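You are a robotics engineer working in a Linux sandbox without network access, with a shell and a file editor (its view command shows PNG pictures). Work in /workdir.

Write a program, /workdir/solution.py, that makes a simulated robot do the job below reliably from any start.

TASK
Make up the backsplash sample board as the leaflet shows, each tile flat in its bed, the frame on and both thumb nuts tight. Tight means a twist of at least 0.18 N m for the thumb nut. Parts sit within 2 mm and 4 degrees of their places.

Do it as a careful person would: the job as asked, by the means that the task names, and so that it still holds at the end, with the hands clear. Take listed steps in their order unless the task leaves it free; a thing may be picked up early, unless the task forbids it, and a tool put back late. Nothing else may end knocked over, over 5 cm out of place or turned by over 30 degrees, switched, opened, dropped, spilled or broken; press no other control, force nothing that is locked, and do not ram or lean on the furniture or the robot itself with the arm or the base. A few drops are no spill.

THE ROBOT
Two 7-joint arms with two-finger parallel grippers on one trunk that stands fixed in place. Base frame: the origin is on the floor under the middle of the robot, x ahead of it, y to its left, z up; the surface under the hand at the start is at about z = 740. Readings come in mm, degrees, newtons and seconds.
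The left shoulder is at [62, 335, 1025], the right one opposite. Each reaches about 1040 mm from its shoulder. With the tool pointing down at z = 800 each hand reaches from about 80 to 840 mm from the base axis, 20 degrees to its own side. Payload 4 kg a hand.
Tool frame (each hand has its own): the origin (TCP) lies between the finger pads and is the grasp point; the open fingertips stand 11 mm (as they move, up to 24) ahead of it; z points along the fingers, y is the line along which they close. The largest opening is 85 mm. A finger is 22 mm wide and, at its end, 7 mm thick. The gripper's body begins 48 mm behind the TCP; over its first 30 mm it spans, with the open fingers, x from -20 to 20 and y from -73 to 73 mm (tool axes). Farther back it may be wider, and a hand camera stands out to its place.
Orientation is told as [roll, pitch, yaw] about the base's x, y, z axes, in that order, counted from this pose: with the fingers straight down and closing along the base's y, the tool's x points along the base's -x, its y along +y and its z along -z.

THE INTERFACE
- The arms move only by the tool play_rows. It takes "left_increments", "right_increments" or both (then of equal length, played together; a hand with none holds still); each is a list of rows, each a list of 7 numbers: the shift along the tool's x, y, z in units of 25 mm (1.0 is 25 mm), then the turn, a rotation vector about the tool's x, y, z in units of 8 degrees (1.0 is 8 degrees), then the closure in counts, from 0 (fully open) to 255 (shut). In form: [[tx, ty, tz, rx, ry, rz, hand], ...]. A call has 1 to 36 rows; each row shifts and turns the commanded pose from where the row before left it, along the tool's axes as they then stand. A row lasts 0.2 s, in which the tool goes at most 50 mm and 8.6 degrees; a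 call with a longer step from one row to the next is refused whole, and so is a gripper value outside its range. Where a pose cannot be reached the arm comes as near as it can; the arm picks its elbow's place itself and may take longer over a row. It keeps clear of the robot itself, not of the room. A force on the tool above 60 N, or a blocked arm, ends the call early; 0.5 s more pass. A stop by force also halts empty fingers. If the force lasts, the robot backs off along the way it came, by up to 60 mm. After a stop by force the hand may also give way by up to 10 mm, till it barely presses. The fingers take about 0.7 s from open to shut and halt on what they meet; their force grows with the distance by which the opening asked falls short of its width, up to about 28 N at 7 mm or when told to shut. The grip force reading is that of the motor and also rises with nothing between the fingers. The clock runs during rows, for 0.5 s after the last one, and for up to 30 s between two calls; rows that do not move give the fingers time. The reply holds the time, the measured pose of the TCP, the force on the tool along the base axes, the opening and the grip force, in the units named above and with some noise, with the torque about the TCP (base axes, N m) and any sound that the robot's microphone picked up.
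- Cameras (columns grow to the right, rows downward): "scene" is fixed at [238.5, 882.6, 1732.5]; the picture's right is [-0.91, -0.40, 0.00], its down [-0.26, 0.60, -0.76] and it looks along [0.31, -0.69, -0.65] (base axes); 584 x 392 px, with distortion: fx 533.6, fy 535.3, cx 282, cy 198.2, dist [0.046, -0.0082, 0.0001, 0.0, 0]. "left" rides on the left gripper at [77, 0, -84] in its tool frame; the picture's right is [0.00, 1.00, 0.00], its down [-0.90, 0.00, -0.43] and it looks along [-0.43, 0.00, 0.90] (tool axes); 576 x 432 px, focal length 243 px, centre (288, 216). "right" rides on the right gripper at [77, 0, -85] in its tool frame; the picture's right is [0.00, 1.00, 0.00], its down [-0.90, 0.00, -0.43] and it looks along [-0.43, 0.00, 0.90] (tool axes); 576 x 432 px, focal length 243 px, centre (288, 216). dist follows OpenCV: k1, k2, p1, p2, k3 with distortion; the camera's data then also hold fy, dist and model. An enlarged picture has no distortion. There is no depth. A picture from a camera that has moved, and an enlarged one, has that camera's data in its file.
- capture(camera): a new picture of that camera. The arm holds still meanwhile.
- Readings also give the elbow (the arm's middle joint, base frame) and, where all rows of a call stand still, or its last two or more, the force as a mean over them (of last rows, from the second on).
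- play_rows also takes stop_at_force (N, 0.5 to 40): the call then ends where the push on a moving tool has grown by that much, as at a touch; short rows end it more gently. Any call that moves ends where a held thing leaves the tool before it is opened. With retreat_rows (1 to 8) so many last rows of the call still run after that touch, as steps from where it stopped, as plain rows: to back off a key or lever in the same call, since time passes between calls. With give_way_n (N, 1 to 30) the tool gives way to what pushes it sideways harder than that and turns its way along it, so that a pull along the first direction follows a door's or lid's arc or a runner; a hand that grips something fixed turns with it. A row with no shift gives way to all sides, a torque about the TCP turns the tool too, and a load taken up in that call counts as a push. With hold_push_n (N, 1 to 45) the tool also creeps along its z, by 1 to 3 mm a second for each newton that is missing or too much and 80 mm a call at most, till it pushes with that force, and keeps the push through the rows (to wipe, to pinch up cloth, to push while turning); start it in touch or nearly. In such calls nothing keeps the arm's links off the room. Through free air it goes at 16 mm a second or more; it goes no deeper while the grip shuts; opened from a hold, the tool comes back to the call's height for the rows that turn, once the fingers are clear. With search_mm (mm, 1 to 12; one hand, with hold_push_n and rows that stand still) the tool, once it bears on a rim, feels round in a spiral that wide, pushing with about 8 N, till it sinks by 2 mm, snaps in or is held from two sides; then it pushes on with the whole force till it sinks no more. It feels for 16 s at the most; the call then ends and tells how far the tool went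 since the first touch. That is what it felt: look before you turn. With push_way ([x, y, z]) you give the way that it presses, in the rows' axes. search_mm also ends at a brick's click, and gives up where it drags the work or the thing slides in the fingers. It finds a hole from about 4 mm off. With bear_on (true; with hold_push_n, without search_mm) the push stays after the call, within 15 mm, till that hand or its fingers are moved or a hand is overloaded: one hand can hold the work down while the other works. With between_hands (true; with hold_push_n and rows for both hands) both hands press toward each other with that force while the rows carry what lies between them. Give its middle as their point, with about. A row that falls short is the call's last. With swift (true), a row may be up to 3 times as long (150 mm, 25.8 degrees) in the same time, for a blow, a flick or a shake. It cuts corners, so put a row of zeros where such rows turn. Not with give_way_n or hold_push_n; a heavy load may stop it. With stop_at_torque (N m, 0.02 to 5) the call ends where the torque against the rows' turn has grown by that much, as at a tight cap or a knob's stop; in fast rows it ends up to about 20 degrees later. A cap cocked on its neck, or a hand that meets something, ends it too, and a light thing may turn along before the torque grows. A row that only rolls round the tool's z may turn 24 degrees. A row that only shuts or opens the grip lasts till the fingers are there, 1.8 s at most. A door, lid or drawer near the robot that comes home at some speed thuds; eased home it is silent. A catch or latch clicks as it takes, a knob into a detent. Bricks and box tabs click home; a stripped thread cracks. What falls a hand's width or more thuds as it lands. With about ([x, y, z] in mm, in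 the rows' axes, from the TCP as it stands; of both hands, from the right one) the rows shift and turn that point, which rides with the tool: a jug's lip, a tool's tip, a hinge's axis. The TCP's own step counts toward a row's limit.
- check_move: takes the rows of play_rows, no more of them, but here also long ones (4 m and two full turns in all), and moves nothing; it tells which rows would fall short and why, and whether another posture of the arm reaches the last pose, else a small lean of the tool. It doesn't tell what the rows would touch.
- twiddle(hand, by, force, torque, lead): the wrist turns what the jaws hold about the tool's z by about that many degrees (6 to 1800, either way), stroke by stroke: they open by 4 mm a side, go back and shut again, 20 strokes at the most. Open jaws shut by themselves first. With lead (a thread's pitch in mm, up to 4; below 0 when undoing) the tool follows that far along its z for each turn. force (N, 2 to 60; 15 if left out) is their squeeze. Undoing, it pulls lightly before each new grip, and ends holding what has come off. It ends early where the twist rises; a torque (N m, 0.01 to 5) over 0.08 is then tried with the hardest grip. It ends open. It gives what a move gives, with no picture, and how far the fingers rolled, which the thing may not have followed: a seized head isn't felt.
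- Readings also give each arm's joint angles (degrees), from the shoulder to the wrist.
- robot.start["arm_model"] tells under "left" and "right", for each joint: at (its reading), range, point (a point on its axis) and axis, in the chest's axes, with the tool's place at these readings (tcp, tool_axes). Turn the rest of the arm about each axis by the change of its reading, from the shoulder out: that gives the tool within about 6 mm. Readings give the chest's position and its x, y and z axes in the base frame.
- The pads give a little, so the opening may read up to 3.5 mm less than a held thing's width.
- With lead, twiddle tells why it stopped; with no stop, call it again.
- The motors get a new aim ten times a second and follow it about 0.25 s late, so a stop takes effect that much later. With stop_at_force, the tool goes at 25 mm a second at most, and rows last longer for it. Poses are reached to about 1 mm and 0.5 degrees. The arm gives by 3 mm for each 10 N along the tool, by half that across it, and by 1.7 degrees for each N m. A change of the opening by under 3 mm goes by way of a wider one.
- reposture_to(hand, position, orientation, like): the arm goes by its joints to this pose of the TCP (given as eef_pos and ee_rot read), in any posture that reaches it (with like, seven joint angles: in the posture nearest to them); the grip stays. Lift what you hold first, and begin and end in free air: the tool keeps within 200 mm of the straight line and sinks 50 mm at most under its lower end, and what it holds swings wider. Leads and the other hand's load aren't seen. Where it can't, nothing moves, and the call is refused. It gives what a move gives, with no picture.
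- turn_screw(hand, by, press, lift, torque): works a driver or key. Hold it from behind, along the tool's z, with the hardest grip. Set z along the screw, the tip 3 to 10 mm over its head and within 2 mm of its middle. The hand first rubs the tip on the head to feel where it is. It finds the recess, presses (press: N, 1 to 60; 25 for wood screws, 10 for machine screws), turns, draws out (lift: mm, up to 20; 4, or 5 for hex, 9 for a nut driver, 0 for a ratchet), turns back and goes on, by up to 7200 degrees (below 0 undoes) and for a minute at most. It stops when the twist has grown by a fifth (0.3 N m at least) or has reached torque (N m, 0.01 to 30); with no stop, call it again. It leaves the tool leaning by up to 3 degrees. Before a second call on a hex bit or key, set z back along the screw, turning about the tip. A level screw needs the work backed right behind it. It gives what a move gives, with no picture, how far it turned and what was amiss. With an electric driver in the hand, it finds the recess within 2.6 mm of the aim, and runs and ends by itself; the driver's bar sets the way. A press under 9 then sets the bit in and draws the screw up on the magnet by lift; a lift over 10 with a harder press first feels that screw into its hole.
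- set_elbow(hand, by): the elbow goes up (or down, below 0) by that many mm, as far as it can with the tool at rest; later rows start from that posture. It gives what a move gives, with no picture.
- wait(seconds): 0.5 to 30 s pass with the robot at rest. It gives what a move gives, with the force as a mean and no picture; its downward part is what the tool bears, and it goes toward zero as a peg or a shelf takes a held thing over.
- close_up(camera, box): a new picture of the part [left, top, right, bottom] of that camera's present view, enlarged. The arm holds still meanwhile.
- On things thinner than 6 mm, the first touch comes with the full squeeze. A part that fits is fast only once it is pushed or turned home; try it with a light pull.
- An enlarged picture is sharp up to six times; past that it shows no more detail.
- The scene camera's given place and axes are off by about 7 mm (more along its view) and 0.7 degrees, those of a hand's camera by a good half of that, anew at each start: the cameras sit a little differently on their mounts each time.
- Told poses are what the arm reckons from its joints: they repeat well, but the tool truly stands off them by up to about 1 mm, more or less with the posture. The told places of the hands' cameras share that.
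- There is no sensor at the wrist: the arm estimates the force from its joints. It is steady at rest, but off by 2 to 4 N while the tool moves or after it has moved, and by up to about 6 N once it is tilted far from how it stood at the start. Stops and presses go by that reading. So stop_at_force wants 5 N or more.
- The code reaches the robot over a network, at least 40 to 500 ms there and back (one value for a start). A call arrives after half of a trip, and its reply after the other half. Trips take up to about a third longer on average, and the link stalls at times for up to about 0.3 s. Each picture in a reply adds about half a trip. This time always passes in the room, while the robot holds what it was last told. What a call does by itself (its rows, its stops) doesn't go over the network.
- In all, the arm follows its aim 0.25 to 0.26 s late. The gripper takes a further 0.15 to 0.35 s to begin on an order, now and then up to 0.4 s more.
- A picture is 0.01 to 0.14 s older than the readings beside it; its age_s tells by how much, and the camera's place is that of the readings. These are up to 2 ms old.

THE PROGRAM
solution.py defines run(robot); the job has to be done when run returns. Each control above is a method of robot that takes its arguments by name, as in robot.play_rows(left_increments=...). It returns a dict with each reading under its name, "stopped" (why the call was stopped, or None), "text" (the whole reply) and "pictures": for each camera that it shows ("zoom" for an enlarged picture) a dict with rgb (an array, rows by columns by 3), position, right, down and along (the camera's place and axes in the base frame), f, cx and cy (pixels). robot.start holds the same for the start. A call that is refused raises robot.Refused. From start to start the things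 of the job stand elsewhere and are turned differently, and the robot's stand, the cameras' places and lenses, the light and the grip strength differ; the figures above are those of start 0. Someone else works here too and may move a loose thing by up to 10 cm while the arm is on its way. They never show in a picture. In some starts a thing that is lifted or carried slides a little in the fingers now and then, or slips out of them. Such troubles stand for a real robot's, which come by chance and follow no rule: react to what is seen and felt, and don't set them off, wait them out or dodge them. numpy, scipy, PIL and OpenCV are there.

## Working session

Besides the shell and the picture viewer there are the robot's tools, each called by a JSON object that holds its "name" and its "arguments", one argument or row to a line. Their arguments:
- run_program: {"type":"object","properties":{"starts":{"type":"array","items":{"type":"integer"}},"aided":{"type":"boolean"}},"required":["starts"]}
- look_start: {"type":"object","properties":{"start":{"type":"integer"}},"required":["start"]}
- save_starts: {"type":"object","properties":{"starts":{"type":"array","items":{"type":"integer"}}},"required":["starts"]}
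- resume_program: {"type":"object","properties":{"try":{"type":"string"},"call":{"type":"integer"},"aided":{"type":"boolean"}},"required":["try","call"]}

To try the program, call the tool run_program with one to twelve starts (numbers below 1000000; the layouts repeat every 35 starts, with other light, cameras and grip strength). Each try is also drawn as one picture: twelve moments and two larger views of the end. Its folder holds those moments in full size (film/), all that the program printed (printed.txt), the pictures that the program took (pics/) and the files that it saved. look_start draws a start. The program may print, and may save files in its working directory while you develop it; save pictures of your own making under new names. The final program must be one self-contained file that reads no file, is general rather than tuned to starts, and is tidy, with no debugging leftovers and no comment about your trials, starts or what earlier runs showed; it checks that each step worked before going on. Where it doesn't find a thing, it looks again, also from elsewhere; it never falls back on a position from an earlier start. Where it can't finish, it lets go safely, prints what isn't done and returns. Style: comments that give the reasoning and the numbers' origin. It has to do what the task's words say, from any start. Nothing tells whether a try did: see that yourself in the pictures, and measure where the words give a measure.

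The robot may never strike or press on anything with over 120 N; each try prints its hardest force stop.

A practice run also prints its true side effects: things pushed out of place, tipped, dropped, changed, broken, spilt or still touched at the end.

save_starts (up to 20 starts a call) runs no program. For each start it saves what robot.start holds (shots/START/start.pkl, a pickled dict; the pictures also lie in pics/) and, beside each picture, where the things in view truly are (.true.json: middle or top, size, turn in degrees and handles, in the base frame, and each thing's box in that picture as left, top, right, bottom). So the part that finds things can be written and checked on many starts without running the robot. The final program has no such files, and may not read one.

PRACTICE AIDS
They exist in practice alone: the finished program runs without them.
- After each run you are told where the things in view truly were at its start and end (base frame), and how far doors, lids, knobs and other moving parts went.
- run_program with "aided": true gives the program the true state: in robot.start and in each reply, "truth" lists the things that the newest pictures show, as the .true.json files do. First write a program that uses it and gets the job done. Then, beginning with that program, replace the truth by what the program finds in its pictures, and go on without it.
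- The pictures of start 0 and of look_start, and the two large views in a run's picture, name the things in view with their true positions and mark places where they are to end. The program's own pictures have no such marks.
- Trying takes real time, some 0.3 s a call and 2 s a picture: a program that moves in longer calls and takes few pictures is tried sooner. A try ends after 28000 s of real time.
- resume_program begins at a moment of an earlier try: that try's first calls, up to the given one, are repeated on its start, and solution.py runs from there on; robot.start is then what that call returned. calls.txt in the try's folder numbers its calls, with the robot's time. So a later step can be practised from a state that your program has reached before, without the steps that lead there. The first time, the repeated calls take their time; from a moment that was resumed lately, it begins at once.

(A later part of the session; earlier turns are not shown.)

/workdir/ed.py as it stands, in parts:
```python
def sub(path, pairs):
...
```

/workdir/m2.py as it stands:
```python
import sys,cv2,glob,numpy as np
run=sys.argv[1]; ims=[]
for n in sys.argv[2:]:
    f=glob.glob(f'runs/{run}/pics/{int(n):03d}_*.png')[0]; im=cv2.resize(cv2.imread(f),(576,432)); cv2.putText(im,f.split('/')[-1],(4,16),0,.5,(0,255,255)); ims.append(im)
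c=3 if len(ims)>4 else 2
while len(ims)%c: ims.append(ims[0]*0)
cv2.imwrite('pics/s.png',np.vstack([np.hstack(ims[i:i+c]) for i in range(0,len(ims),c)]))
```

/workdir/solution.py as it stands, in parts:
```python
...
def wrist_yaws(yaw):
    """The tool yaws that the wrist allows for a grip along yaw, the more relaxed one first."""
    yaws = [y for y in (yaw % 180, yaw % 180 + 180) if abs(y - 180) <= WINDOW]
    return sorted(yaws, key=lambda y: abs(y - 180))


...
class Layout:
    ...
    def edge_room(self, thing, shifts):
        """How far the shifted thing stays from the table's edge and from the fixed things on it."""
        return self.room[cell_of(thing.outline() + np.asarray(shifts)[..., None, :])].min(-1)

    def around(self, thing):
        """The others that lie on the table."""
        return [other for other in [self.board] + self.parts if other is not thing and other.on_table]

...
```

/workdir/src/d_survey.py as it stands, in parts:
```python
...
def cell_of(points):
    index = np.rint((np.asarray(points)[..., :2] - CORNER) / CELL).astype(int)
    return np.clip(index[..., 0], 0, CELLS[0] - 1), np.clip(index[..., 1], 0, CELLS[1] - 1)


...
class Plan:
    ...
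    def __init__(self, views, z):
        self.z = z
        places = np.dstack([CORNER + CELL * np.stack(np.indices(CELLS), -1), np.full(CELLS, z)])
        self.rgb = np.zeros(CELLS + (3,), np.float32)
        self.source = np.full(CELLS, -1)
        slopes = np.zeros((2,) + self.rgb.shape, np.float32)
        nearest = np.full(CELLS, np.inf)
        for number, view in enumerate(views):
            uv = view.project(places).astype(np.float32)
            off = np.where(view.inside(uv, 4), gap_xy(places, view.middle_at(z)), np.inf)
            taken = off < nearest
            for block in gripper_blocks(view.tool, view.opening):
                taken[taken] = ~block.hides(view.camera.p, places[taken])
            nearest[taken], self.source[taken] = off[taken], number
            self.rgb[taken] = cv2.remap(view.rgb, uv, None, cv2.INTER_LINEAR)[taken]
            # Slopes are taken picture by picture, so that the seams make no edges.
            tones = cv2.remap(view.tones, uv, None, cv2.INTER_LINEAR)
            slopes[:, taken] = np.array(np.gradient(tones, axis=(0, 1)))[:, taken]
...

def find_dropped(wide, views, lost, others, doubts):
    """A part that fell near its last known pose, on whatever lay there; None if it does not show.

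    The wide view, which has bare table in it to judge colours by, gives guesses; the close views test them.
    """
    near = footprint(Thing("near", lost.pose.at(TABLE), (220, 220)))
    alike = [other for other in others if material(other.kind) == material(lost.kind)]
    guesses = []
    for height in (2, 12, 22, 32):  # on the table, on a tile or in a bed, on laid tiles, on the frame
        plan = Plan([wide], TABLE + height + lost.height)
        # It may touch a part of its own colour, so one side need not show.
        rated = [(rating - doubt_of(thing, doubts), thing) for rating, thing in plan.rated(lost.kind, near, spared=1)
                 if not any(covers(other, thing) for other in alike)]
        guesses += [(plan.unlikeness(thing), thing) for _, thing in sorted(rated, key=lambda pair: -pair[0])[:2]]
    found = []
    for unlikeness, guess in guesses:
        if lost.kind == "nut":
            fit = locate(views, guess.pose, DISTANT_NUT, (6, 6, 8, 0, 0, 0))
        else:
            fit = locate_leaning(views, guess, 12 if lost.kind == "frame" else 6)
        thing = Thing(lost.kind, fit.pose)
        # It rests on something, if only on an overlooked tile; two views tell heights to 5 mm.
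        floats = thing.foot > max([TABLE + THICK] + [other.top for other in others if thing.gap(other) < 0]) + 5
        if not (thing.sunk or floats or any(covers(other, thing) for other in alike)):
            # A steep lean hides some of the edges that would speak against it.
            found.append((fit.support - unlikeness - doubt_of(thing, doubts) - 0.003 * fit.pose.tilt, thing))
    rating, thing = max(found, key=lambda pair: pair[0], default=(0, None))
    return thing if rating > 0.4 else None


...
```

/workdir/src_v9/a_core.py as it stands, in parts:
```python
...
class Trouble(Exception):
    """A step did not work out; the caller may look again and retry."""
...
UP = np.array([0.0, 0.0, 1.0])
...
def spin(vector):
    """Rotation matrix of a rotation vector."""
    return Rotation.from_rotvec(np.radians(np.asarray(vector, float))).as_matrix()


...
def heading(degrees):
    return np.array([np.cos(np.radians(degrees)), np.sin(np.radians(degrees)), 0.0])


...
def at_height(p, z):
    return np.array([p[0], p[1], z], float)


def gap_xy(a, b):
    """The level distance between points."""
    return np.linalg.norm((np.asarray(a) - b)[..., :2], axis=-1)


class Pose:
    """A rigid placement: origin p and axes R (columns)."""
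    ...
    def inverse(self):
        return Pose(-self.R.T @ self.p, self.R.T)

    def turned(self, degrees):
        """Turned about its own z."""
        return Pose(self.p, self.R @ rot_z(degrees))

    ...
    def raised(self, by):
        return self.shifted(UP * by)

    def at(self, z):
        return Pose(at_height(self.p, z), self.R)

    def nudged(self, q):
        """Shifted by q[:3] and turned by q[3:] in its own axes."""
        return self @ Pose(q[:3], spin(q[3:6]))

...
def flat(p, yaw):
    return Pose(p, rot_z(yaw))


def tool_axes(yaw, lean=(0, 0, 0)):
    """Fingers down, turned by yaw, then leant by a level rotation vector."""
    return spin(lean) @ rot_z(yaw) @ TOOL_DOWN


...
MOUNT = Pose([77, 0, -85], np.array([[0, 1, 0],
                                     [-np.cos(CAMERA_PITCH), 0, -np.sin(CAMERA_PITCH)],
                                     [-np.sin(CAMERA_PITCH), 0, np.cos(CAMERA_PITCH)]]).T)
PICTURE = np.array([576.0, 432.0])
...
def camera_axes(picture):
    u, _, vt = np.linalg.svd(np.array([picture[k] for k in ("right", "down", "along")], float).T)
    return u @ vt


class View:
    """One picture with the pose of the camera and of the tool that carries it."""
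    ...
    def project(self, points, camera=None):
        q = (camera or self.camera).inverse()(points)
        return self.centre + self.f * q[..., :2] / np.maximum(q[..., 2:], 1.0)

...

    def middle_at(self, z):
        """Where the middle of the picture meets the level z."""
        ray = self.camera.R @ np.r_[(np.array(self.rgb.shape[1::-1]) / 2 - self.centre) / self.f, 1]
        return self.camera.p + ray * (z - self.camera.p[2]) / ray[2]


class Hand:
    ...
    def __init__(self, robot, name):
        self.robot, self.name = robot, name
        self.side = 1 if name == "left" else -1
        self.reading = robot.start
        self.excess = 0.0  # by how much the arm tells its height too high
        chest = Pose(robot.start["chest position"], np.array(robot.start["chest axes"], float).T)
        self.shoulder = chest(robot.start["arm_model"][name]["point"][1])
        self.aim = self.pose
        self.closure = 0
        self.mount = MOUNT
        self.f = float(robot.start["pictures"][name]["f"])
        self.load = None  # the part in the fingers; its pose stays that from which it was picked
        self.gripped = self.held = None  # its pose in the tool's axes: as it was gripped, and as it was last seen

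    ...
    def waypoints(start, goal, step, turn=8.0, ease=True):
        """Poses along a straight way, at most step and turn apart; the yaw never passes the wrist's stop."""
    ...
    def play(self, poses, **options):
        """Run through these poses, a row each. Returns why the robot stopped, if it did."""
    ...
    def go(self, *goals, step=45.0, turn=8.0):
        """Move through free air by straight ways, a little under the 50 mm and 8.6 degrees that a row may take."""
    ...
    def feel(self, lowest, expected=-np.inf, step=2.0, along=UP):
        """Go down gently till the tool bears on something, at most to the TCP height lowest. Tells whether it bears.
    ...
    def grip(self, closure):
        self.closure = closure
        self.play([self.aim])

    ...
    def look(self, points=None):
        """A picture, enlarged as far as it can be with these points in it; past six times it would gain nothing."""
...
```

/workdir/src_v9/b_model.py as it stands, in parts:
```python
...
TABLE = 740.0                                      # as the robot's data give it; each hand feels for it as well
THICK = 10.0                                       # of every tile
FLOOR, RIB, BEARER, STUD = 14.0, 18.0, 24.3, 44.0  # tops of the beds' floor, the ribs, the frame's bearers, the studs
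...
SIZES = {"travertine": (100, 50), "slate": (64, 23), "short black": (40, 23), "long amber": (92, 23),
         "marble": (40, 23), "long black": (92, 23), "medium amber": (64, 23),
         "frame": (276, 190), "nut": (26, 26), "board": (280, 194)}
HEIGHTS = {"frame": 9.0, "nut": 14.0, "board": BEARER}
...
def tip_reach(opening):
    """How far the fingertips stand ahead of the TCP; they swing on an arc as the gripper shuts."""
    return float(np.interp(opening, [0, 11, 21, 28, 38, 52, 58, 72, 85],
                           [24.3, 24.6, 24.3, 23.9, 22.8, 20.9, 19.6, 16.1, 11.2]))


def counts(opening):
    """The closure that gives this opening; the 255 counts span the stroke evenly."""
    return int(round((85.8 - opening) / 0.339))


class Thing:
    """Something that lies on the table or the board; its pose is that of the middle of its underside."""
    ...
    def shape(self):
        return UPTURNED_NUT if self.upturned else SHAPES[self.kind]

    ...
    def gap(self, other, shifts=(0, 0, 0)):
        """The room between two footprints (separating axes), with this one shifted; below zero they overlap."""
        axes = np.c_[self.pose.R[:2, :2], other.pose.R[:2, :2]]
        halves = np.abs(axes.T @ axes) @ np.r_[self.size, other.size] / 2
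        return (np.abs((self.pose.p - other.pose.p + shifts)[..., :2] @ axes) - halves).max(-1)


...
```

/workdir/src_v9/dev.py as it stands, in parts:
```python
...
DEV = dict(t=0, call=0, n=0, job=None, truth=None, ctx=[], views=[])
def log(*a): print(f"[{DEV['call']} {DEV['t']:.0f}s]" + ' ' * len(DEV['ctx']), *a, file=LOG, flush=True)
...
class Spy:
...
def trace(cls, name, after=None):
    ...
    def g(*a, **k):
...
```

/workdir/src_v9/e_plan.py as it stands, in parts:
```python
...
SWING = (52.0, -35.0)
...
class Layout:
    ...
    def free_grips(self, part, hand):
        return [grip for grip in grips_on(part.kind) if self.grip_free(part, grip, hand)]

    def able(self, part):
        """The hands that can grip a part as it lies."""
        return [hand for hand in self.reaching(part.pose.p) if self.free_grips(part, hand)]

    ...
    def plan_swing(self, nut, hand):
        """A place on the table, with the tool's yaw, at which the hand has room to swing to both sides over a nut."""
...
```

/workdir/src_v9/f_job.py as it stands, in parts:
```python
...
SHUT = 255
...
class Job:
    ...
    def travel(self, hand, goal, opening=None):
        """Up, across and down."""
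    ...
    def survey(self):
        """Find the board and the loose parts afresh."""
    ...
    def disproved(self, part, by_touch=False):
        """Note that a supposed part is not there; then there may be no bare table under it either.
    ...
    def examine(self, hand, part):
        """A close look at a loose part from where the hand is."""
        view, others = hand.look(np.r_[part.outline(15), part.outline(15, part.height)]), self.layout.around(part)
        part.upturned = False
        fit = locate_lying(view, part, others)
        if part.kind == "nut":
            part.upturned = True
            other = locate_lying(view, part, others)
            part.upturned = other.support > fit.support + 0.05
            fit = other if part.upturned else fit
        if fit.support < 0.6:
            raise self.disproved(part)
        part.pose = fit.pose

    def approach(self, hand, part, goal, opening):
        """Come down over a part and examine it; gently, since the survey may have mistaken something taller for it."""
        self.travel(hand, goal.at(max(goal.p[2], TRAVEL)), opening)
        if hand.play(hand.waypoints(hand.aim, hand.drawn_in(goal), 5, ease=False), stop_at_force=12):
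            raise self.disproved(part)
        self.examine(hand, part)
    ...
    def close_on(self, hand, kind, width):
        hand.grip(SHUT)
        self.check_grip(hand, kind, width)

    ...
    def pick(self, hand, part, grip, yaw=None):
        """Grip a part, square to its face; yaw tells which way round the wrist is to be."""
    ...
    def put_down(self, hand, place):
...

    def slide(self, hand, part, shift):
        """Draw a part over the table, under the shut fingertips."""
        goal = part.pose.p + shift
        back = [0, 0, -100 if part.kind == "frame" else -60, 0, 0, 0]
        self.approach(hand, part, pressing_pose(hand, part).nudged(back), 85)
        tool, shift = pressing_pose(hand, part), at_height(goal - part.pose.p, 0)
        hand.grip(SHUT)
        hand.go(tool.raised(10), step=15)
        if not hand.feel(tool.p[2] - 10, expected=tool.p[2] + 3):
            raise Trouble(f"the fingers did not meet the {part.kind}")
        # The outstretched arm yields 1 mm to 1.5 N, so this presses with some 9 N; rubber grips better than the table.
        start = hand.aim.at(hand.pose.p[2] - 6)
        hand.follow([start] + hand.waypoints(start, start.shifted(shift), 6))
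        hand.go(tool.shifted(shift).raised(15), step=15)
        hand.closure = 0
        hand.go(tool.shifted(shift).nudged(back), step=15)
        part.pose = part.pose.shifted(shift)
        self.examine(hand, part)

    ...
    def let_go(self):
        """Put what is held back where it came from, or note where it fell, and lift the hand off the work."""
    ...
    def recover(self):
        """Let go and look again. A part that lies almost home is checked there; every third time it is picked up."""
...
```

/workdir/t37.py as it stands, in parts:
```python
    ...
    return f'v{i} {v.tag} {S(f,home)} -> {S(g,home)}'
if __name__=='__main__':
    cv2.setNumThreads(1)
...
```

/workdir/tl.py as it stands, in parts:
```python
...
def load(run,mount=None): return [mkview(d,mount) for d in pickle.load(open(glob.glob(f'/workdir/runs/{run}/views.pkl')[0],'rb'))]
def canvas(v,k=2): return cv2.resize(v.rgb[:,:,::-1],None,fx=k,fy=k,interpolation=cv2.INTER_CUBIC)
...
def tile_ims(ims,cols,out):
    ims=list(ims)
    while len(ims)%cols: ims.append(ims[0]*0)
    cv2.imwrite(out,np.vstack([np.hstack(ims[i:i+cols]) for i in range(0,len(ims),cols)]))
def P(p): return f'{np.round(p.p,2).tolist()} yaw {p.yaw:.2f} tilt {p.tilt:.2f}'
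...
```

View /workdir/pics/s.png

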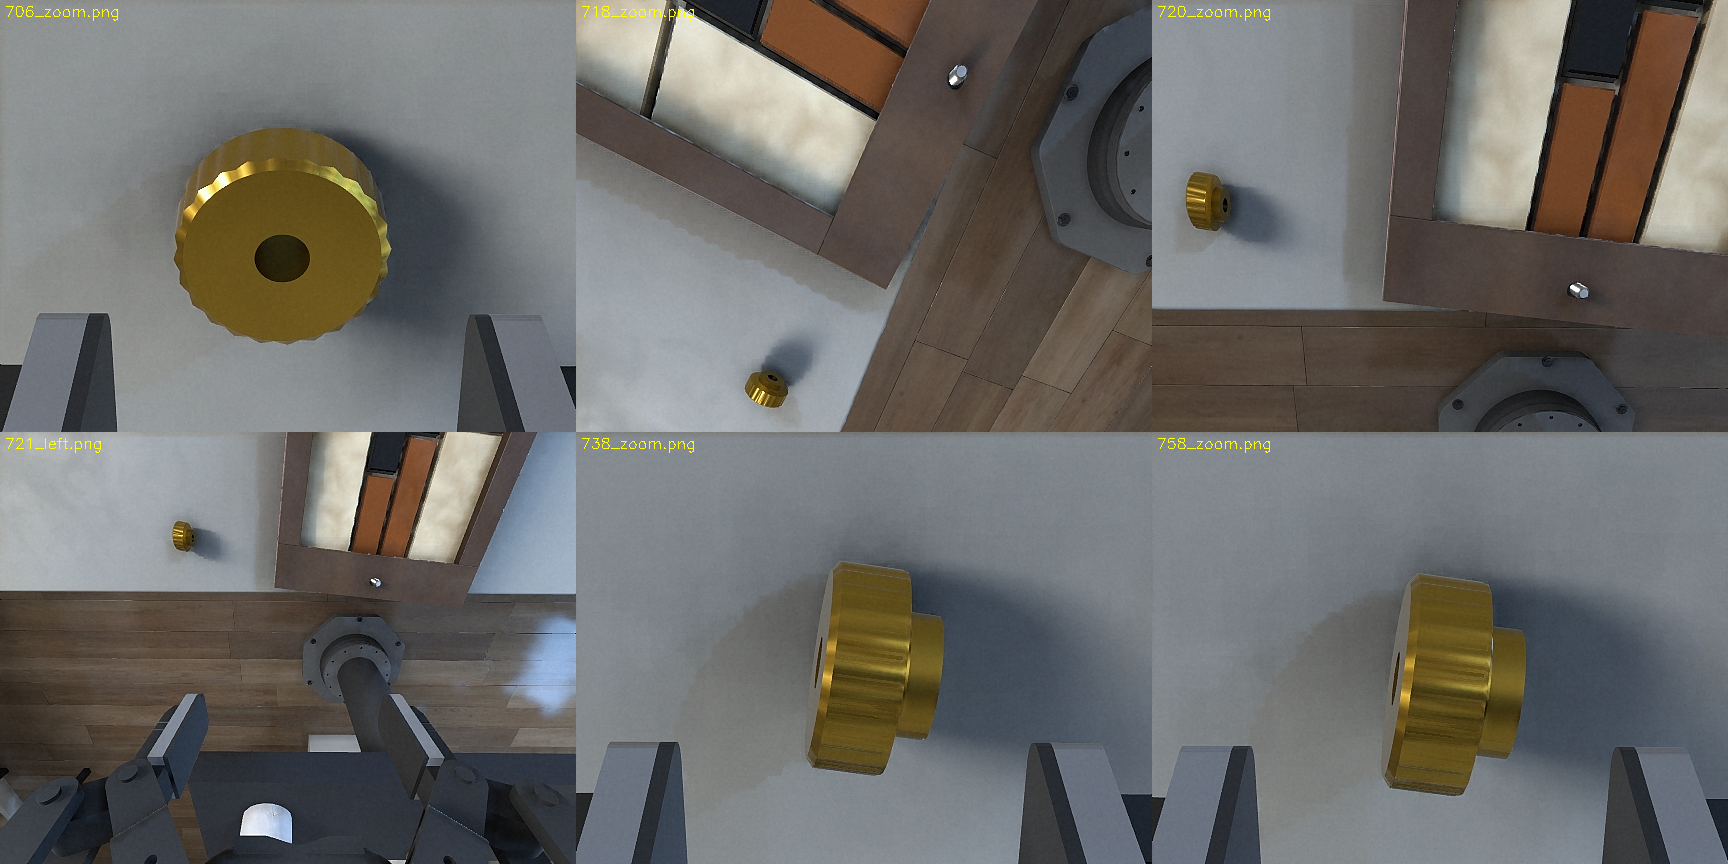

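```bash
cd /workdir; cat > m3.py <<'EOF'
import sys,cv2,glob,numpy as np,os
ims=[]
for d in sorted(glob.glob(f'runs/{sys.argv[1]}_start*')):
    if sys.argv[2:] and d.split('start')[1] not in sys.argv[2:]: continue
    fs=sorted(glob.glob(d+'/pics/*.png'),key=lambda f:int(os.path.basename(f).split('_')[0]))
    for f in fs[-2:]:
        im=cv2.resize(cv2.imread(f),(432,324)); cv2.putText(im,d[-3:]+' '+os.path.basename(f),(4,16),0,.5,(0,255,255)); ims.append(im)
c=4
while len(ims)%c: ims.append(ims[0]*0)
cv2.imwrite('pics/s.png',np.vstack([np.hstack(ims[i:i+c]) for i in range(0,len(ims),c)]))
EOF
python m3.py 025 108 123; cp pics/s.png pics/s1.png; for s in 108 123; do ls runs/025_start$s/pics/*.png | xargs -n1 basename | sort -n | tail -12 | tr '\n' ' '; echo; done; sed -n 80,250p src/e_plan.py | grep -n "def plan_swing" -A32
```

```text
694_left.png 697_zoom.png 705_zoom.png 707_left.png 725_left.png 726_zoom.png 731_zoom.png 749_zoom.png 756_zoom.png 758_right.png 775_right.png 776_zoom.png 
637_left.png 648_left.png 651_zoom.png 658_zoom.png 660_left.png 676_left.png 677_zoom.png 681_zoom.png 689_zoom.png 691_left.png 705_left.png 706_zoom.png 
115:    def plan_swing(self, nut, hand):
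116-        """A place on the table, with the tool's yaw, at which the hand has room to swing to both sides over a nut."""
117-        places = self.spots("nut", [hand])[0][1]
118-        poses, efforts = [], []
119-        for yaw in (75, 90, 105, 120, 135, 225, 240, 255, 270, 285):
120-            # The leaning gripper comes low over the table from 130 mm behind the nut to 160 mm on its camera's side.
121-            zone = Thing("swing", flat(UP * TABLE - 15 * heading(yaw), yaw), (290, 110))
122-            effort = gap_xy(places, nut.pose.p) + 30 * np.maximum(-self.edge_room(zone, places), 0)
123-            # Leaning across the arm's direction asks least of the wrist.
124-            outs = places - at_height(hand.shoulder, 0)
125-            effort += 3 * HANDLING * np.abs(outs @ heading(yaw)) / np.linalg.norm(outs, axis=1)
126-            for lean in SWING:
127-                wrists = gap_xy(places + heading(yaw) * TIP_TO_WRIST * np.sin(np.radians(lean)), hand.shoulder)
128-                effort[(wrists < 400) | (wrists > REACH)] = np.inf
129-            for other in self.around(nut):
130-                effort[zone.gap(other, places) < 5] = np.inf
131-            poses += [flat(place + UP * TABLE, yaw) for place in places]
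132-            efforts.append(effort)
133-        return poses[self.cheapest(np.concatenate(efforts), {}, "to turn the nut over")[0]]
134-
135-    def board_effort(self, steps, shifts, spare):
136-        """What these steps take in hand-overs with the board so shifted; infinite if one of them cannot be done."""
137-        def reached(hands, points):
138-            return np.any([in_reach(hand, p + shifts, spare) for p in self.board.pose(points) for hand in hands], 0)
139-
140-        effort = np.zeros(len(shifts))
141-        for step in steps:
142-            owners = [self.reaching(part.pose.p) for part in self.parts if part.kind == step[0]]
143-            if step == FRAME_STEP:
144-                for hands in owners:
145-                    effort[~reached(hands[:1], [grip.p for grip in grips_on("frame")[:2]])] = np.inf
146-                continue
147-            effort[~reached(self.hands, [home_of(step).p])] = np.inf
```

View /workdir/pics/s1.png

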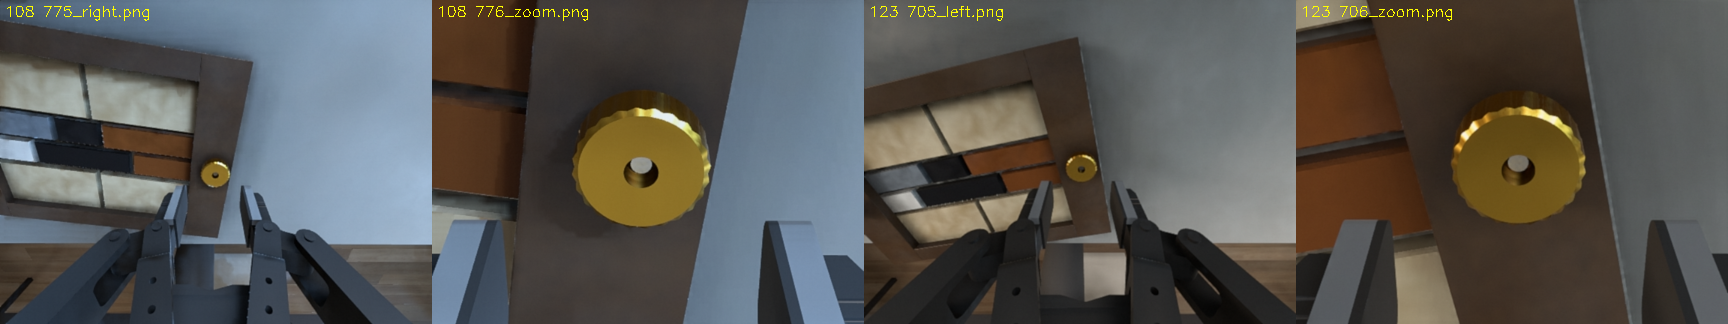

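```bash
cd /workdir; python m2.py 025_start108 725 726 758 694; cp pics/s.png pics/s1.png; python m2.py 025_start123 676 677 691 637; sed -n 80,114p src/e_plan.py; sed -n 195,250p src/e_plan.py
```

```text
    def add_table(self, top):
        def depth(cells):
            return CELL * cv2.distanceTransform(cells.astype(np.uint8), cv2.DIST_L2, 5)

        # The first survey fixes the outline: later on, the board may stand out over the table's edge.
        if self.room is None:
            self.outside = depth(~convex_cover(*np.nonzero(top)))
        self.top |= top & (self.outside == 0)
        self.room = depth(self.top) - depth(~self.top)

    def edge_room(self, thing, shifts):
        """How far the shifted thing stays from the table's edge and from the fixed things on it."""
        return self.room[cell_of(thing.outline() + np.asarray(shifts)[..., None, :])].min(-1)

    def around(self, thing):
        """The others that lie on the table."""
        return [other for other in [self.board] + self.parts if other is not thing and other.on_table]

    def reaching(self, point):
        """The hands that reach a point, the nearer one first; if neither does, the nearer one."""
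        hands = sorted(self.hands, key=lambda hand: gap_xy(point, hand.shoulder))
        return [hand for hand in hands if in_reach(hand, point)] or hands[:1]

    def grip_free(self, part, grip, hand, shifts=(0, 0, 0), spare=0.0):
        fingers = jaws(part, grip)
        # The straight arm has some 10 mm more to give, which will do for a part that has dropped on others.
        free = in_reach(hand, fingers.pose.p + shifts, 3 * spare if part.on_table else 3 * spare - 10)
        for other in self.around(part) if part.on_table else []:
            # The board is taller than the fingers' slim ends.
            free = free & (fingers.gap(other, shifts) > spare + (4 if other is self.board else 0))
        for place in self.cramped:
            free = free & (gap_xy(fingers.pose.p + shifts, place) > 5 + 2 * spare)
        return free

        """A place on the table, with the tool's yaw, at which the hand has room to swing to both sides over a nut."""
        places = self.spots("nut", [hand])[0][1]
        poses, efforts = [], []
        for yaw in (75, 90, 105, 120, 135, 225, 240, 255, 270, 285):
            # The leaning gripper comes low over the table from 130 mm behind the nut to 160 mm on its camera's side.
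            zone = Thing("swing", flat(UP * TABLE - 15 * heading(yaw), yaw), (290, 110))
            effort = gap_xy(places, nut.pose.p) + 30 * np.maximum(-self.edge_room(zone, places), 0)
            # Leaning across the arm's direction asks least of the wrist.
            outs = places - at_height(hand.shoulder, 0)
            effort += 3 * HANDLING * np.abs(outs @ heading(yaw)) / np.linalg.norm(outs, axis=1)
            for lean in SWING:
                wrists = gap_xy(places + heading(yaw) * TIP_TO_WRIST * np.sin(np.radians(lean)), hand.shoulder)
                effort[(wrists < 400) | (wrists > REACH)] = np.inf
            for other in self.around(nut):
                effort[zone.gap(other, places) < 5] = np.inf
            poses += [flat(place + UP * TABLE, yaw) for place in places]
            efforts.append(effort)
        return poses[self.cheapest(np.concatenate(efforts), {}, "to turn the nut over")[0]]

    def board_effort(self, steps, shifts, spare):
        """What these steps take in hand-overs with the board so shifted; infinite if one of them cannot be done."""
        def reached(hands, points):
            return np.any([in_reach(hand, p + shifts, spare) for p in self.board.pose(points) for hand in hands], 0)

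        effort = np.zeros(len(shifts))
        for step in steps:
            owners = [self.reaching(part.pose.p) for part in self.parts if part.kind == step[0]]
            if step == FRAME_STEP:
                for hands in owners:
                    effort[~reached(hands[:1], [grip.p for grip in grips_on("frame")[:2]])] = np.inf
                continue
            effort[~reached(self.hands, [home_of(step).p])] = np.inf
            effort += HANDLING * np.any([~reached(hands, [home_of(step).p]) for hands in owners], 0)
        # A hand-over needs a spot that both hands reach, which the board may cover.
        asking = np.flatnonzero(np.isfinite(effort) & (effort > 0))
        largest = max((step[0] for step in steps if step != FRAME_STEP), key=lambda kind: SIZES[kind][0], default="nut")
        covered = [crowded(trial, self.board, places[:, None] - shifts[asking], spare / 2).all(0)
                   for trial, places in self.spots(largest, self.hands, spare / 2)]
        effort[asking[np.all(covered, 0)]] = np.inf
        return effort

    def plan_board(self, steps):
        """The best shift of the board for these steps, or None if they can be done as it lies."""
        if np.isfinite(self.board_effort(steps, np.zeros((1, 3)), 0)[0]):
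            return None, []
        shifts = level_shifts(320, 8)
        # The map stops some 5 mm short of the table's edge, whose own slope does not count as plain ground.
        over = -5 - self.edge_room(self.board, shifts)
        shifts, over = shifts[over < OVERHANG], np.maximum(over[over < OVERHANG], 0)
        effort = 2 * np.linalg.norm(shifts, axis=1) + 6 * over + 12 * np.maximum(over - 15, 0)
        # With little reach to spare, a pull that ends a few millimetres off has to be repeated.
        effort += 0.7 * np.minimum(self.board_effort(steps, shifts, 12), self.board_effort(steps, shifts, 4) + HANDLING)
        best, blockers = self.cheapest(effort, self.in_way(self.board, shifts), "to bring the board within reach")
        return shifts[best], blockers
```

View /workdir/pics/s1.png

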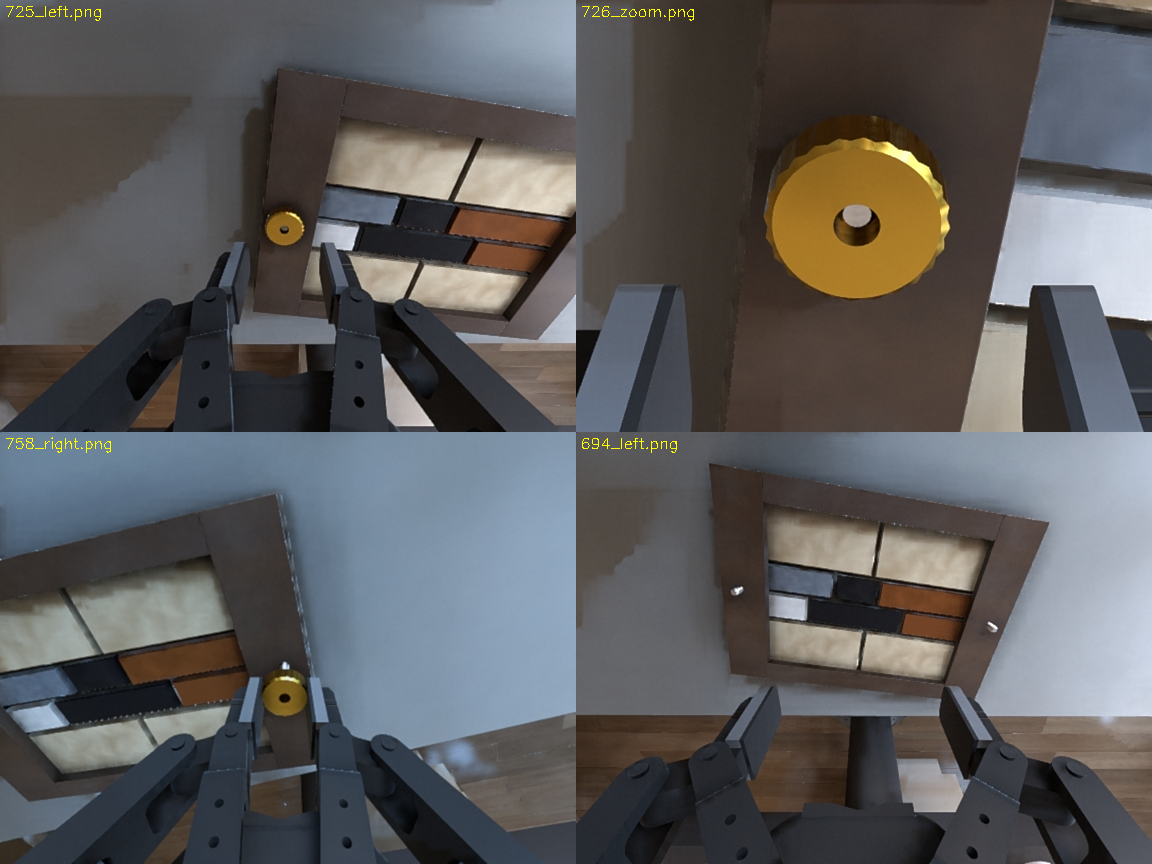

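View /workdir/pics/s.png

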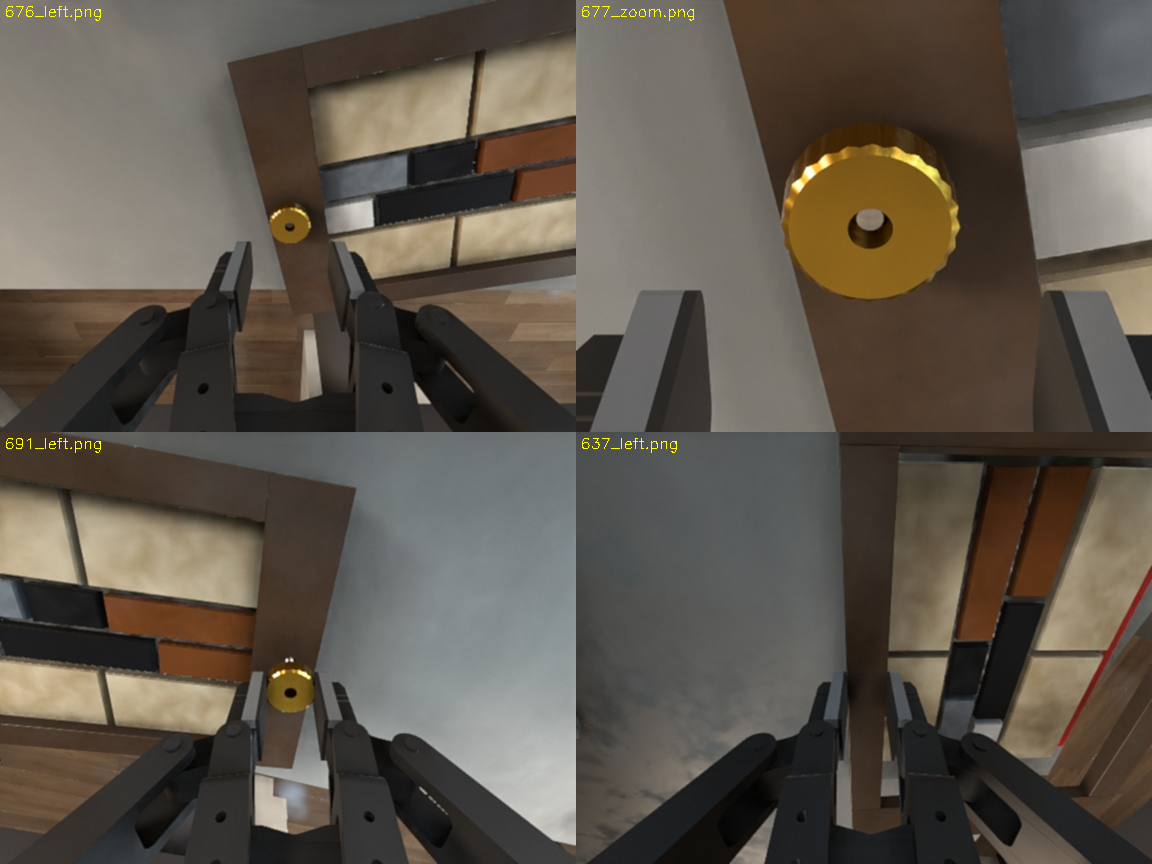

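```bash
cd /workdir; cp solution.py final_v9.py; grep -n "middle_at" src/*.py; cat > /tmp/e4.py <<'EOF'
import sys; sys.path.insert(0,'/workdir')
from ed import sub
sub('src/a_core.py', [
("""    def middle_at(self, z):
        \"\"\"Where the middle of the picture meets the level z.\"\"\"
        ray = self.camera.R @ np.r_[(np.array(self.rgb.shape[1::-1]) / 2 - self.centre) / self.f, 1]
""","""    def on_level(self, z, uv=PICTURE / 2):
        \"\"\"Where a point of the picture, or else its middle, meets the level z.\"\"\"
        ray = self.camera.R @ np.r_[(uv - self.centre) / self.f, 1]
"""),
])
sub('src/d_survey.py', [
("view.middle_at(z)", "view.on_level(z)"),
("""def find_dropped(wide""",
'''def locate_standing(view):
    """The pose of a nut that stands on its rim, with x towards its collar; None if a close look shows no such thing.

    Knurls and reflections hide its edges, so its silhouette is compared with the brass in the picture.
    """
    # Green exceeds blue by 80 to 130 on brass, by some 60 on amber, and by under 30 on all else.
    yellow = view.tones[..., 1] - view.tones[..., 2]
    count, patches, stats, middles = cv2.connectedComponentsWithStats(np.uint8(yellow > max(40, 0.55 * yellow.max())))
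    if count < 2:
        return None
    largest = 1 + stats[1:, cv2.CC_STAT_AREA].argmax()
    brass = patches == largest

    def overlap(pose):
        cover = np.zeros(brass.shape, np.uint8)
        for drum in STANDING_NUT:
            cv2.fillConvexPoly(cover, cv2.convexHull(np.int32(view.project(pose(drum)))), 1)
        return (cover & brass).sum() / (cover | brass).sum()

    levels = TABLE + np.array([0, FLOOR + THICK, BEARER + HEIGHTS["frame"]])
    radius = SIZES["nut"][0] / 2
    best = max((flat(view.on_level(z + radius, middles[largest]) - UP * radius, yaw)
                for z in levels for yaw in range(0, 360, 6)), key=overlap)
    return best if overlap(best) > 0.75 else None


def find_dropped(wide'''),
])
s=open('src/b_model.py').read()
s+='''# On its rim, the nut is two drums about an axis along x, 13 mm up; x counts from the middle of its bulk.
STANDING_NUT = [[np.roll(heading(angle), 1) * radius + [x, 0, 13] for angle in range(0, 360, 15) for x in ends]
                for radius, ends in ((13, (-5.7, 3.3)), (8, (3.3, 8.3)))]
'''
open('src/b_model.py','w').write(s)
sub('src/f_job.py', [
("""        if fit.support < 0.6:
            raise self.disproved(part)
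        part.pose = fit.pose
""","""        if fit.support < 0.6:
            standing = part.kind == "nut" and locate_standing(view)
            if not standing:
                raise self.disproved(part)
            part.pose = standing
            self.tip_over(hand, part)
            raise Trouble("the nut stood on its rim")
        part.pose = fit.pose
"""),
("""    def slide(self, hand, part, shift):
""",'''    def tip_over(self, hand, nut):
        """Nudge a nut that stands on its rim on to its collar or, if only the other side has room, on to its head."""
        def room(pose):
            """The nut comes to lie 18 mm ahead; the fingers set out as far behind it."""
            ahead, behind = (Thing("nut", pose @ Pose([x, 0, 0])) for x in (18, -18))
            gaps = [ahead.gap(other) for other in self.layout.around(nut)]
            return min([self.layout.edge_room(ahead, np.zeros(3)), 0.0] + gaps) + min(behind.gap(self.board), 0.0)

        pose = max(nut.pose, nut.pose.turned(180), key=room) if nut.on_table else nut.pose
        # The tips meet it 6 mm under its top, and pass as far over it once it lies.
        start, end = (Pose(pose([x, 0, 20 + tip_reach(0)]), tool_axes(wrist_yaws(pose.yaw + 90)[0])) for x in (-20, 8))
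        self.astray += [] if nut in self.astray else [nut]
        hand.closure = SHUT
        hand.go(start.at(max(hand.aim.p[2], start.p[2] + 20)), start.raised(20), step=15)
        if not hand.feel(start.p[2]):
            hand.play(hand.waypoints(hand.aim, end, 1.5, ease=False), stop_at_force=10)
        hand.go(hand.aim.raised(45), step=15)

    def slide(self, hand, part, shift):
'''),
])
EOF
python /tmp/e4.py; cat > t40.py <<'EOF'
from tl import *
def fromrun(f):
    j=json.load(open(f[:-3]+'json')); j['rgb']=cv2.imread(f)[:,:,::-1].copy()
    cam=Pose(j['position'],camera_axes(j)); return View(j,cam@MOUNT.inverse(),MOUNT,40)
import tl,re,inspect
src=open('src/d_survey.py').read(); a=src.index('def locate_standing'); b=src.index('def find_dropped')
exec(src[a:b].replace('return best if overlap(best) > 0.75 else None','return best,overlap(best),yellow.max(),overlap(best.turned(180))'))
if __name__=='__main__':
  for run,ns in (('025_start132',(706,738,758,780,828,848,869,919,941,1016)),('025_start108',(697,731,726))):
    for n in ns:
        v=fromrun(glob.glob(f'runs/{run}/pics/{n}_*.png')[0]); t=time.time(); r=locate_standing(v); print(n,r and (P(r[0]),np.round(r[1:],2)),round(time.time()-t,1))
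EOF
python t40.py
```

```text
src/a_core.py:166:    def middle_at(self, z):
src/d_survey.py:50:            off = np.where(view.inside(uv, 4), gap_xy(places, view.middle_at(z)), np.inf)
706 ('[576.09, 548.21, 740.0] yaw 0.00 tilt 0.00', array([  0.83, 105.53,   0.82])) 0.1
738 ('[541.26, 391.65, 740.0] yaw -96.00 tilt 0.00', array([  0.81, 104.35,   0.69])) 0.2
758 ('[541.96, 391.49, 740.0] yaw -96.00 tilt 0.00', array([  0.77, 104.04,   0.67])) 0.2
780 ('[541.18, 391.53, 740.0] yaw -96.00 tilt 0.00', array([  0.82, 100.81,   0.69])) 0.2
828 ('[541.04, 391.81, 740.0] yaw -96.00 tilt 0.00', array([  0.82, 100.68,   0.69])) 0.2
848 ('[541.9, 391.79, 740.0] yaw -102.00 tilt 0.00', array([  0.78, 104.51,   0.68])) 0.1
869 ('[541.74, 391.52, 740.0] yaw -96.00 tilt 0.00', array([  0.78, 105.7 ,   0.67])) 0.1
919 ('[541.76, 391.63, 740.0] yaw -96.00 tilt 0.00', array([  0.78, 105.85,   0.68])) 0.2
941 ('[541.7, 391.62, 740.0] yaw -96.00 tilt 0.00', array([  0.78, 105.96,   0.68])) 0.2
1016 ('[541.59, 391.94, 740.0] yaw -102.00 tilt 0.00', array([  0.78, 105.18,   0.68])) 0.1
697 ('[611.07, 471.14, 740.0] yaw -162.00 tilt 0.00', array([  0.82, 103.08,   0.79])) 0.1
731 ('[526.41, 498.92, 740.0] yaw -162.00 tilt 0.00', array([  0.81, 105.73,   0.78])) 0.1
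726 ('[661.43, 151.91, 764.0] yaw 0.00 tilt 0.00', array([  0.85, 102.34,   0.85])) 0.1
```

```bash
cd /workdir; cat > t41.py <<'EOF'
from t40 import *
ims=[]
for run,n in (('025_start132',738),('025_start132',758),('025_start108',726)):
    v=fromrun(glob.glob(f'runs/{run}/pics/{n}_*.png')[0]); p=locate_standing(v)[0]
    im=canvas(v,1); y=v.tones[...,1]-v.tones[...,2]; g=cv2.applyColorMap(np.uint8(np.clip(y*2+20,0,255)),cv2.COLORMAP_JET)
    for d in STANDING_NUT:
        for i in (im,g): cv2.polylines(i,[cv2.convexHull(np.int32(v.project(p(d))))],True,(0,0,255),1)
    ims+= [im,g]
tile_ims(ims[0::2]+ims[1::2],3,'pics/s.png')
EOF
python t41.py
```

```text
(no output)
```

View /workdir/pics/s.png

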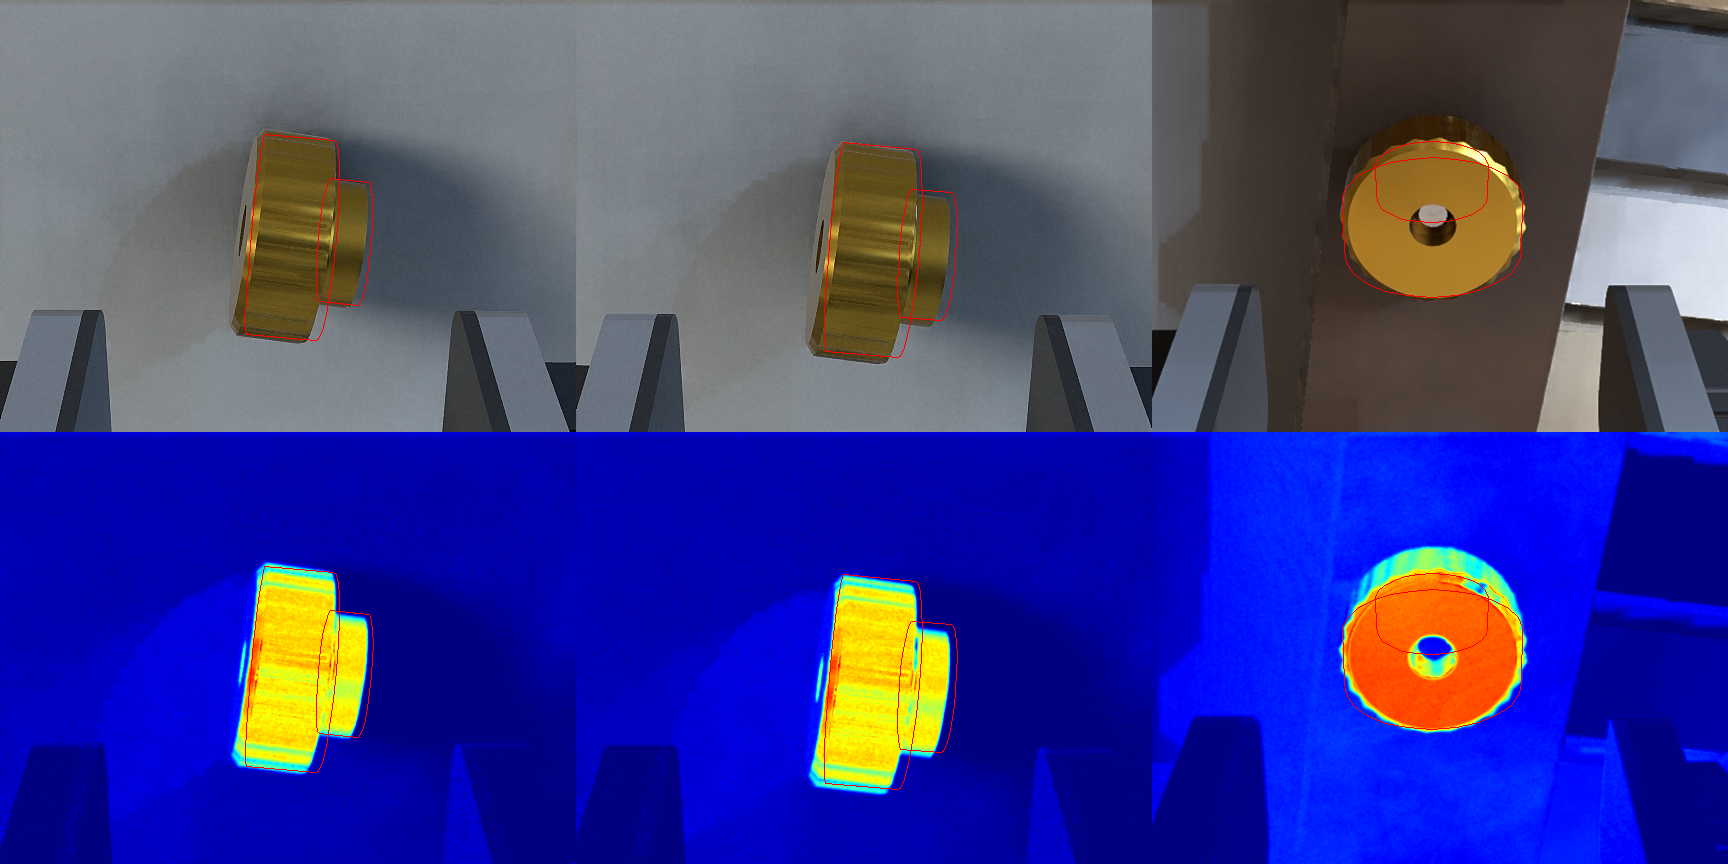

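```bash
cd /workdir; cat > /tmp/e5.py <<'EOF'
import sys; sys.path.insert(0,'/workdir')
from ed import sub
s=open('src/d_survey.py').read(); a=s.index('def locate_standing'); b=s.index('def find_dropped')
s=s[:a]+'''def locate_standing(view):
    """The pose of a nut that stands on its rim, with x towards its collar; None if a close look shows no such thing.

    Knurls and reflections hide its edges, so its silhouette is compared with the brass in the picture.
    """
    # Green exceeds blue by 50 to 110 tones on brass, and by under 30 on the table, the frame and the stone.
    yellow = view.tones[..., 1] - view.tones[..., 2]
    count, patches, stats, middles = cv2.connectedComponentsWithStats(np.uint8(yellow > max(30, 0.4 * yellow.max())))
    if count < 2:
        return None
    largest = 1 + stats[1:, cv2.CC_STAT_AREA].argmax()
    brass, middle = patches == largest, middles[largest]

    def overlap(pose):
        cover = np.zeros(brass.shape, np.uint8)
        for drum in NUT_DRUMS:
            cv2.fillConvexPoly(cover, cv2.convexHull(np.int32(view.project(pose(drum)))), 1)
        cover = np.roll(cover, np.int32(middle - cv2.findNonZero(cover).mean((0, 1))), (1, 0))
        return (cover & brass).sum() / (cover | brass).sum()

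    # It may stand on the table, the tiles or the frame, and has to fit better than a nut that lies flat.
    radius = SIZES["nut"][0] / 2
    places = [view.on_level(TABLE + z + radius, middle) for z in (0, FLOOR + THICK, BEARER + HEIGHTS["frame"])]
    best = max((flat(place, yaw) for place in places for yaw in range(0, 360, 6)), key=overlap)
    rival = max(overlap(Pose(place, spin([0, lean, 0])).raised(-6)) for place in places for lean in (90, -90))
    return best.raised(-radius) if overlap(best) > max(0.7, rival) else None


'''+s[b:]
open('src/d_survey.py','w').write(s)
s=open('src/b_model.py').read(); a=s.index('# On its rim, the nut')
s=s[:a]+'''# For its silhouette, the nut is two drums about the middle of its bulk, with the collar towards x.
NUT_DRUMS = [[np.roll(heading(angle), 1) * radius + [x, 0, 0] for angle in range(0, 360, 15) for x in ends]
             for radius, ends in ((13, (-5.7, 3.3)), (8, (3.3, 8.3)))]
'''
open('src/b_model.py','w').write(s)
EOF
python /tmp/e5.py; sed -i "s/^exec(src.*/exec(src[a:b].replace('return best.raised(-radius) if overlap(best) > max(0.7, rival) else None','return best,overlap(best),rival,overlap(best.turned(180))'))/" t40.py; python t40.py
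cat > /tmp/x.py <<'EOF'
MOST_TROUBLES = 4
def run(robot):
    DEV['job'] = j = Job(Spy(robot))
    try:
        j.recover(); L = j.layout
        nuts = sorted([p for p in L.parts if p.kind == 'nut' and L.able(p)], key=lambda p: -L.room[cell_of(p.pose.p)])
        nut = nuts[0]; hand = L.able(nut)[0]
        j.pick(hand, nut, L.free_grips(nut, hand)[0])
        place = L.plan_swing(nut, hand); j.put_down(hand, place)
        j.travel(hand, Pose(nut.pose.p + UP * 65, tool_axes(place.yaw))); j.examine(hand, nut)
        def tool(lean, height, across):
            middle = Pose(at_height(nut.pose.p, TABLE + height), tool_axes(place.yaw)).nudged([0, 0, 0, 0, lean, 0])
            return middle @ Pose([-across, 0, 3.5 - tip_reach(nut.width)])
        hand.go(tool(SWING[0], 45, -4)); goal = tool(SWING[0], 9.5, -4)
        hand.go(goal.raised(5), step=10, turn=5); hand.feel(goal.p[2]); j.close_on(hand, 'nut', 26)
        goal = tool(SWING[1], 13, -4)
        hand.go(hand.aim.raised(25), goal.raised(20), goal.raised(4), step=10, turn=5); hand.feel(goal.p[2] - 4, expected=goal.p[2] + 3)
        hand.grip(counts(40)); hand.go(goal.raised(45), step=10)
        # turn it to some other direction
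        y = wrist_yaws(place.yaw + 90)[0]; g = Pose(at_height(nut.pose.p, TABLE + 5 + tip_reach(14)), tool_axes(y))
        hand.go(g.raised(45)); hand.go(g, step=10); hand.grip(255); log('across', hand.opening)
        g2 = Pose(g.p, tool_axes(random.uniform(80, 280)))
        hand.go(g.raised(6), g2.raised(6)); hand.feel(g.p[2] - 1); hand.grip(counts(30)); hand.go(hand.aim.raised(45), step=10)
        log('STOOD'); j.astray.append(nut)
        for k in range(4):
            try:
                j.survey(); nut = min([p for p in L.parts if p.kind == 'nut'], key=lambda p: gap_xy(p.pose.p, g.p))
                j.pick(hand, nut, L.free_grips(nut, hand)[0]); log('GOT upturned', nut.upturned); print('got', k, nut.upturned); break
            except Trouble as t:
                print(t); hand.look(); log('TRUTH', [(t['centre'], t['yaw'], t['tilt']) for t in DEV['truth'] if 'nut' in t['name']]); j.let_go()
        j.let_go()
    except Exception: log(traceback.format_exc()); print('CRASH', traceback.format_exc()[-300:])
trace(Job, 'tip_over')
EOF
./build.sh /tmp/x.py
```

```text
706 ('[576.99, 548.21, 753.0] yaw -6.00 tilt 0.00', array([0.86, 0.92, 0.81])) 0.3
738 ('[541.44, 391.68, 753.0] yaw -96.00 tilt 0.00', array([0.91, 0.6 , 0.71])) 0.5
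758 ('[541.57, 391.64, 753.0] yaw -96.00 tilt 0.00', array([0.9 , 0.6 , 0.71])) 0.3
780 ('[541.31, 391.56, 753.0] yaw -96.00 tilt 0.00', array([0.91, 0.6 , 0.72])) 0.2
828 ('[541.17, 391.83, 753.0] yaw -96.00 tilt 0.00', array([0.91, 0.6 , 0.71])) 0.3
848 ('[541.49, 391.94, 753.0] yaw -96.00 tilt 0.00', array([0.92, 0.61, 0.71])) 0.8
869 ('[541.32, 391.66, 753.0] yaw -96.00 tilt 0.00', array([0.91, 0.61, 0.71])) 0.8
919 ('[541.37, 391.77, 753.0] yaw -96.00 tilt 0.00', array([0.91, 0.6 , 0.71])) 0.5
941 ('[541.31, 391.79, 753.0] yaw -96.00 tilt 0.00', array([0.91, 0.6 , 0.71])) 0.2
1016 ('[541.21, 392.07, 753.0] yaw -96.00 tilt 0.00', array([0.92, 0.61, 0.71])) 0.2
697 ('[612.16, 471.12, 753.0] yaw 0.00 tilt 0.00', array([0.86, 0.86, 0.84])) 0.2
731 ('[527.37, 498.93, 753.0] yaw 0.00 tilt 0.00', array([0.86, 0.85, 0.84])) 0.3
726 ('[667.38, 151.6, 786.3] yaw 12.00 tilt 0.00', array([0.84, 0.92, 0.81])) 0.2
```

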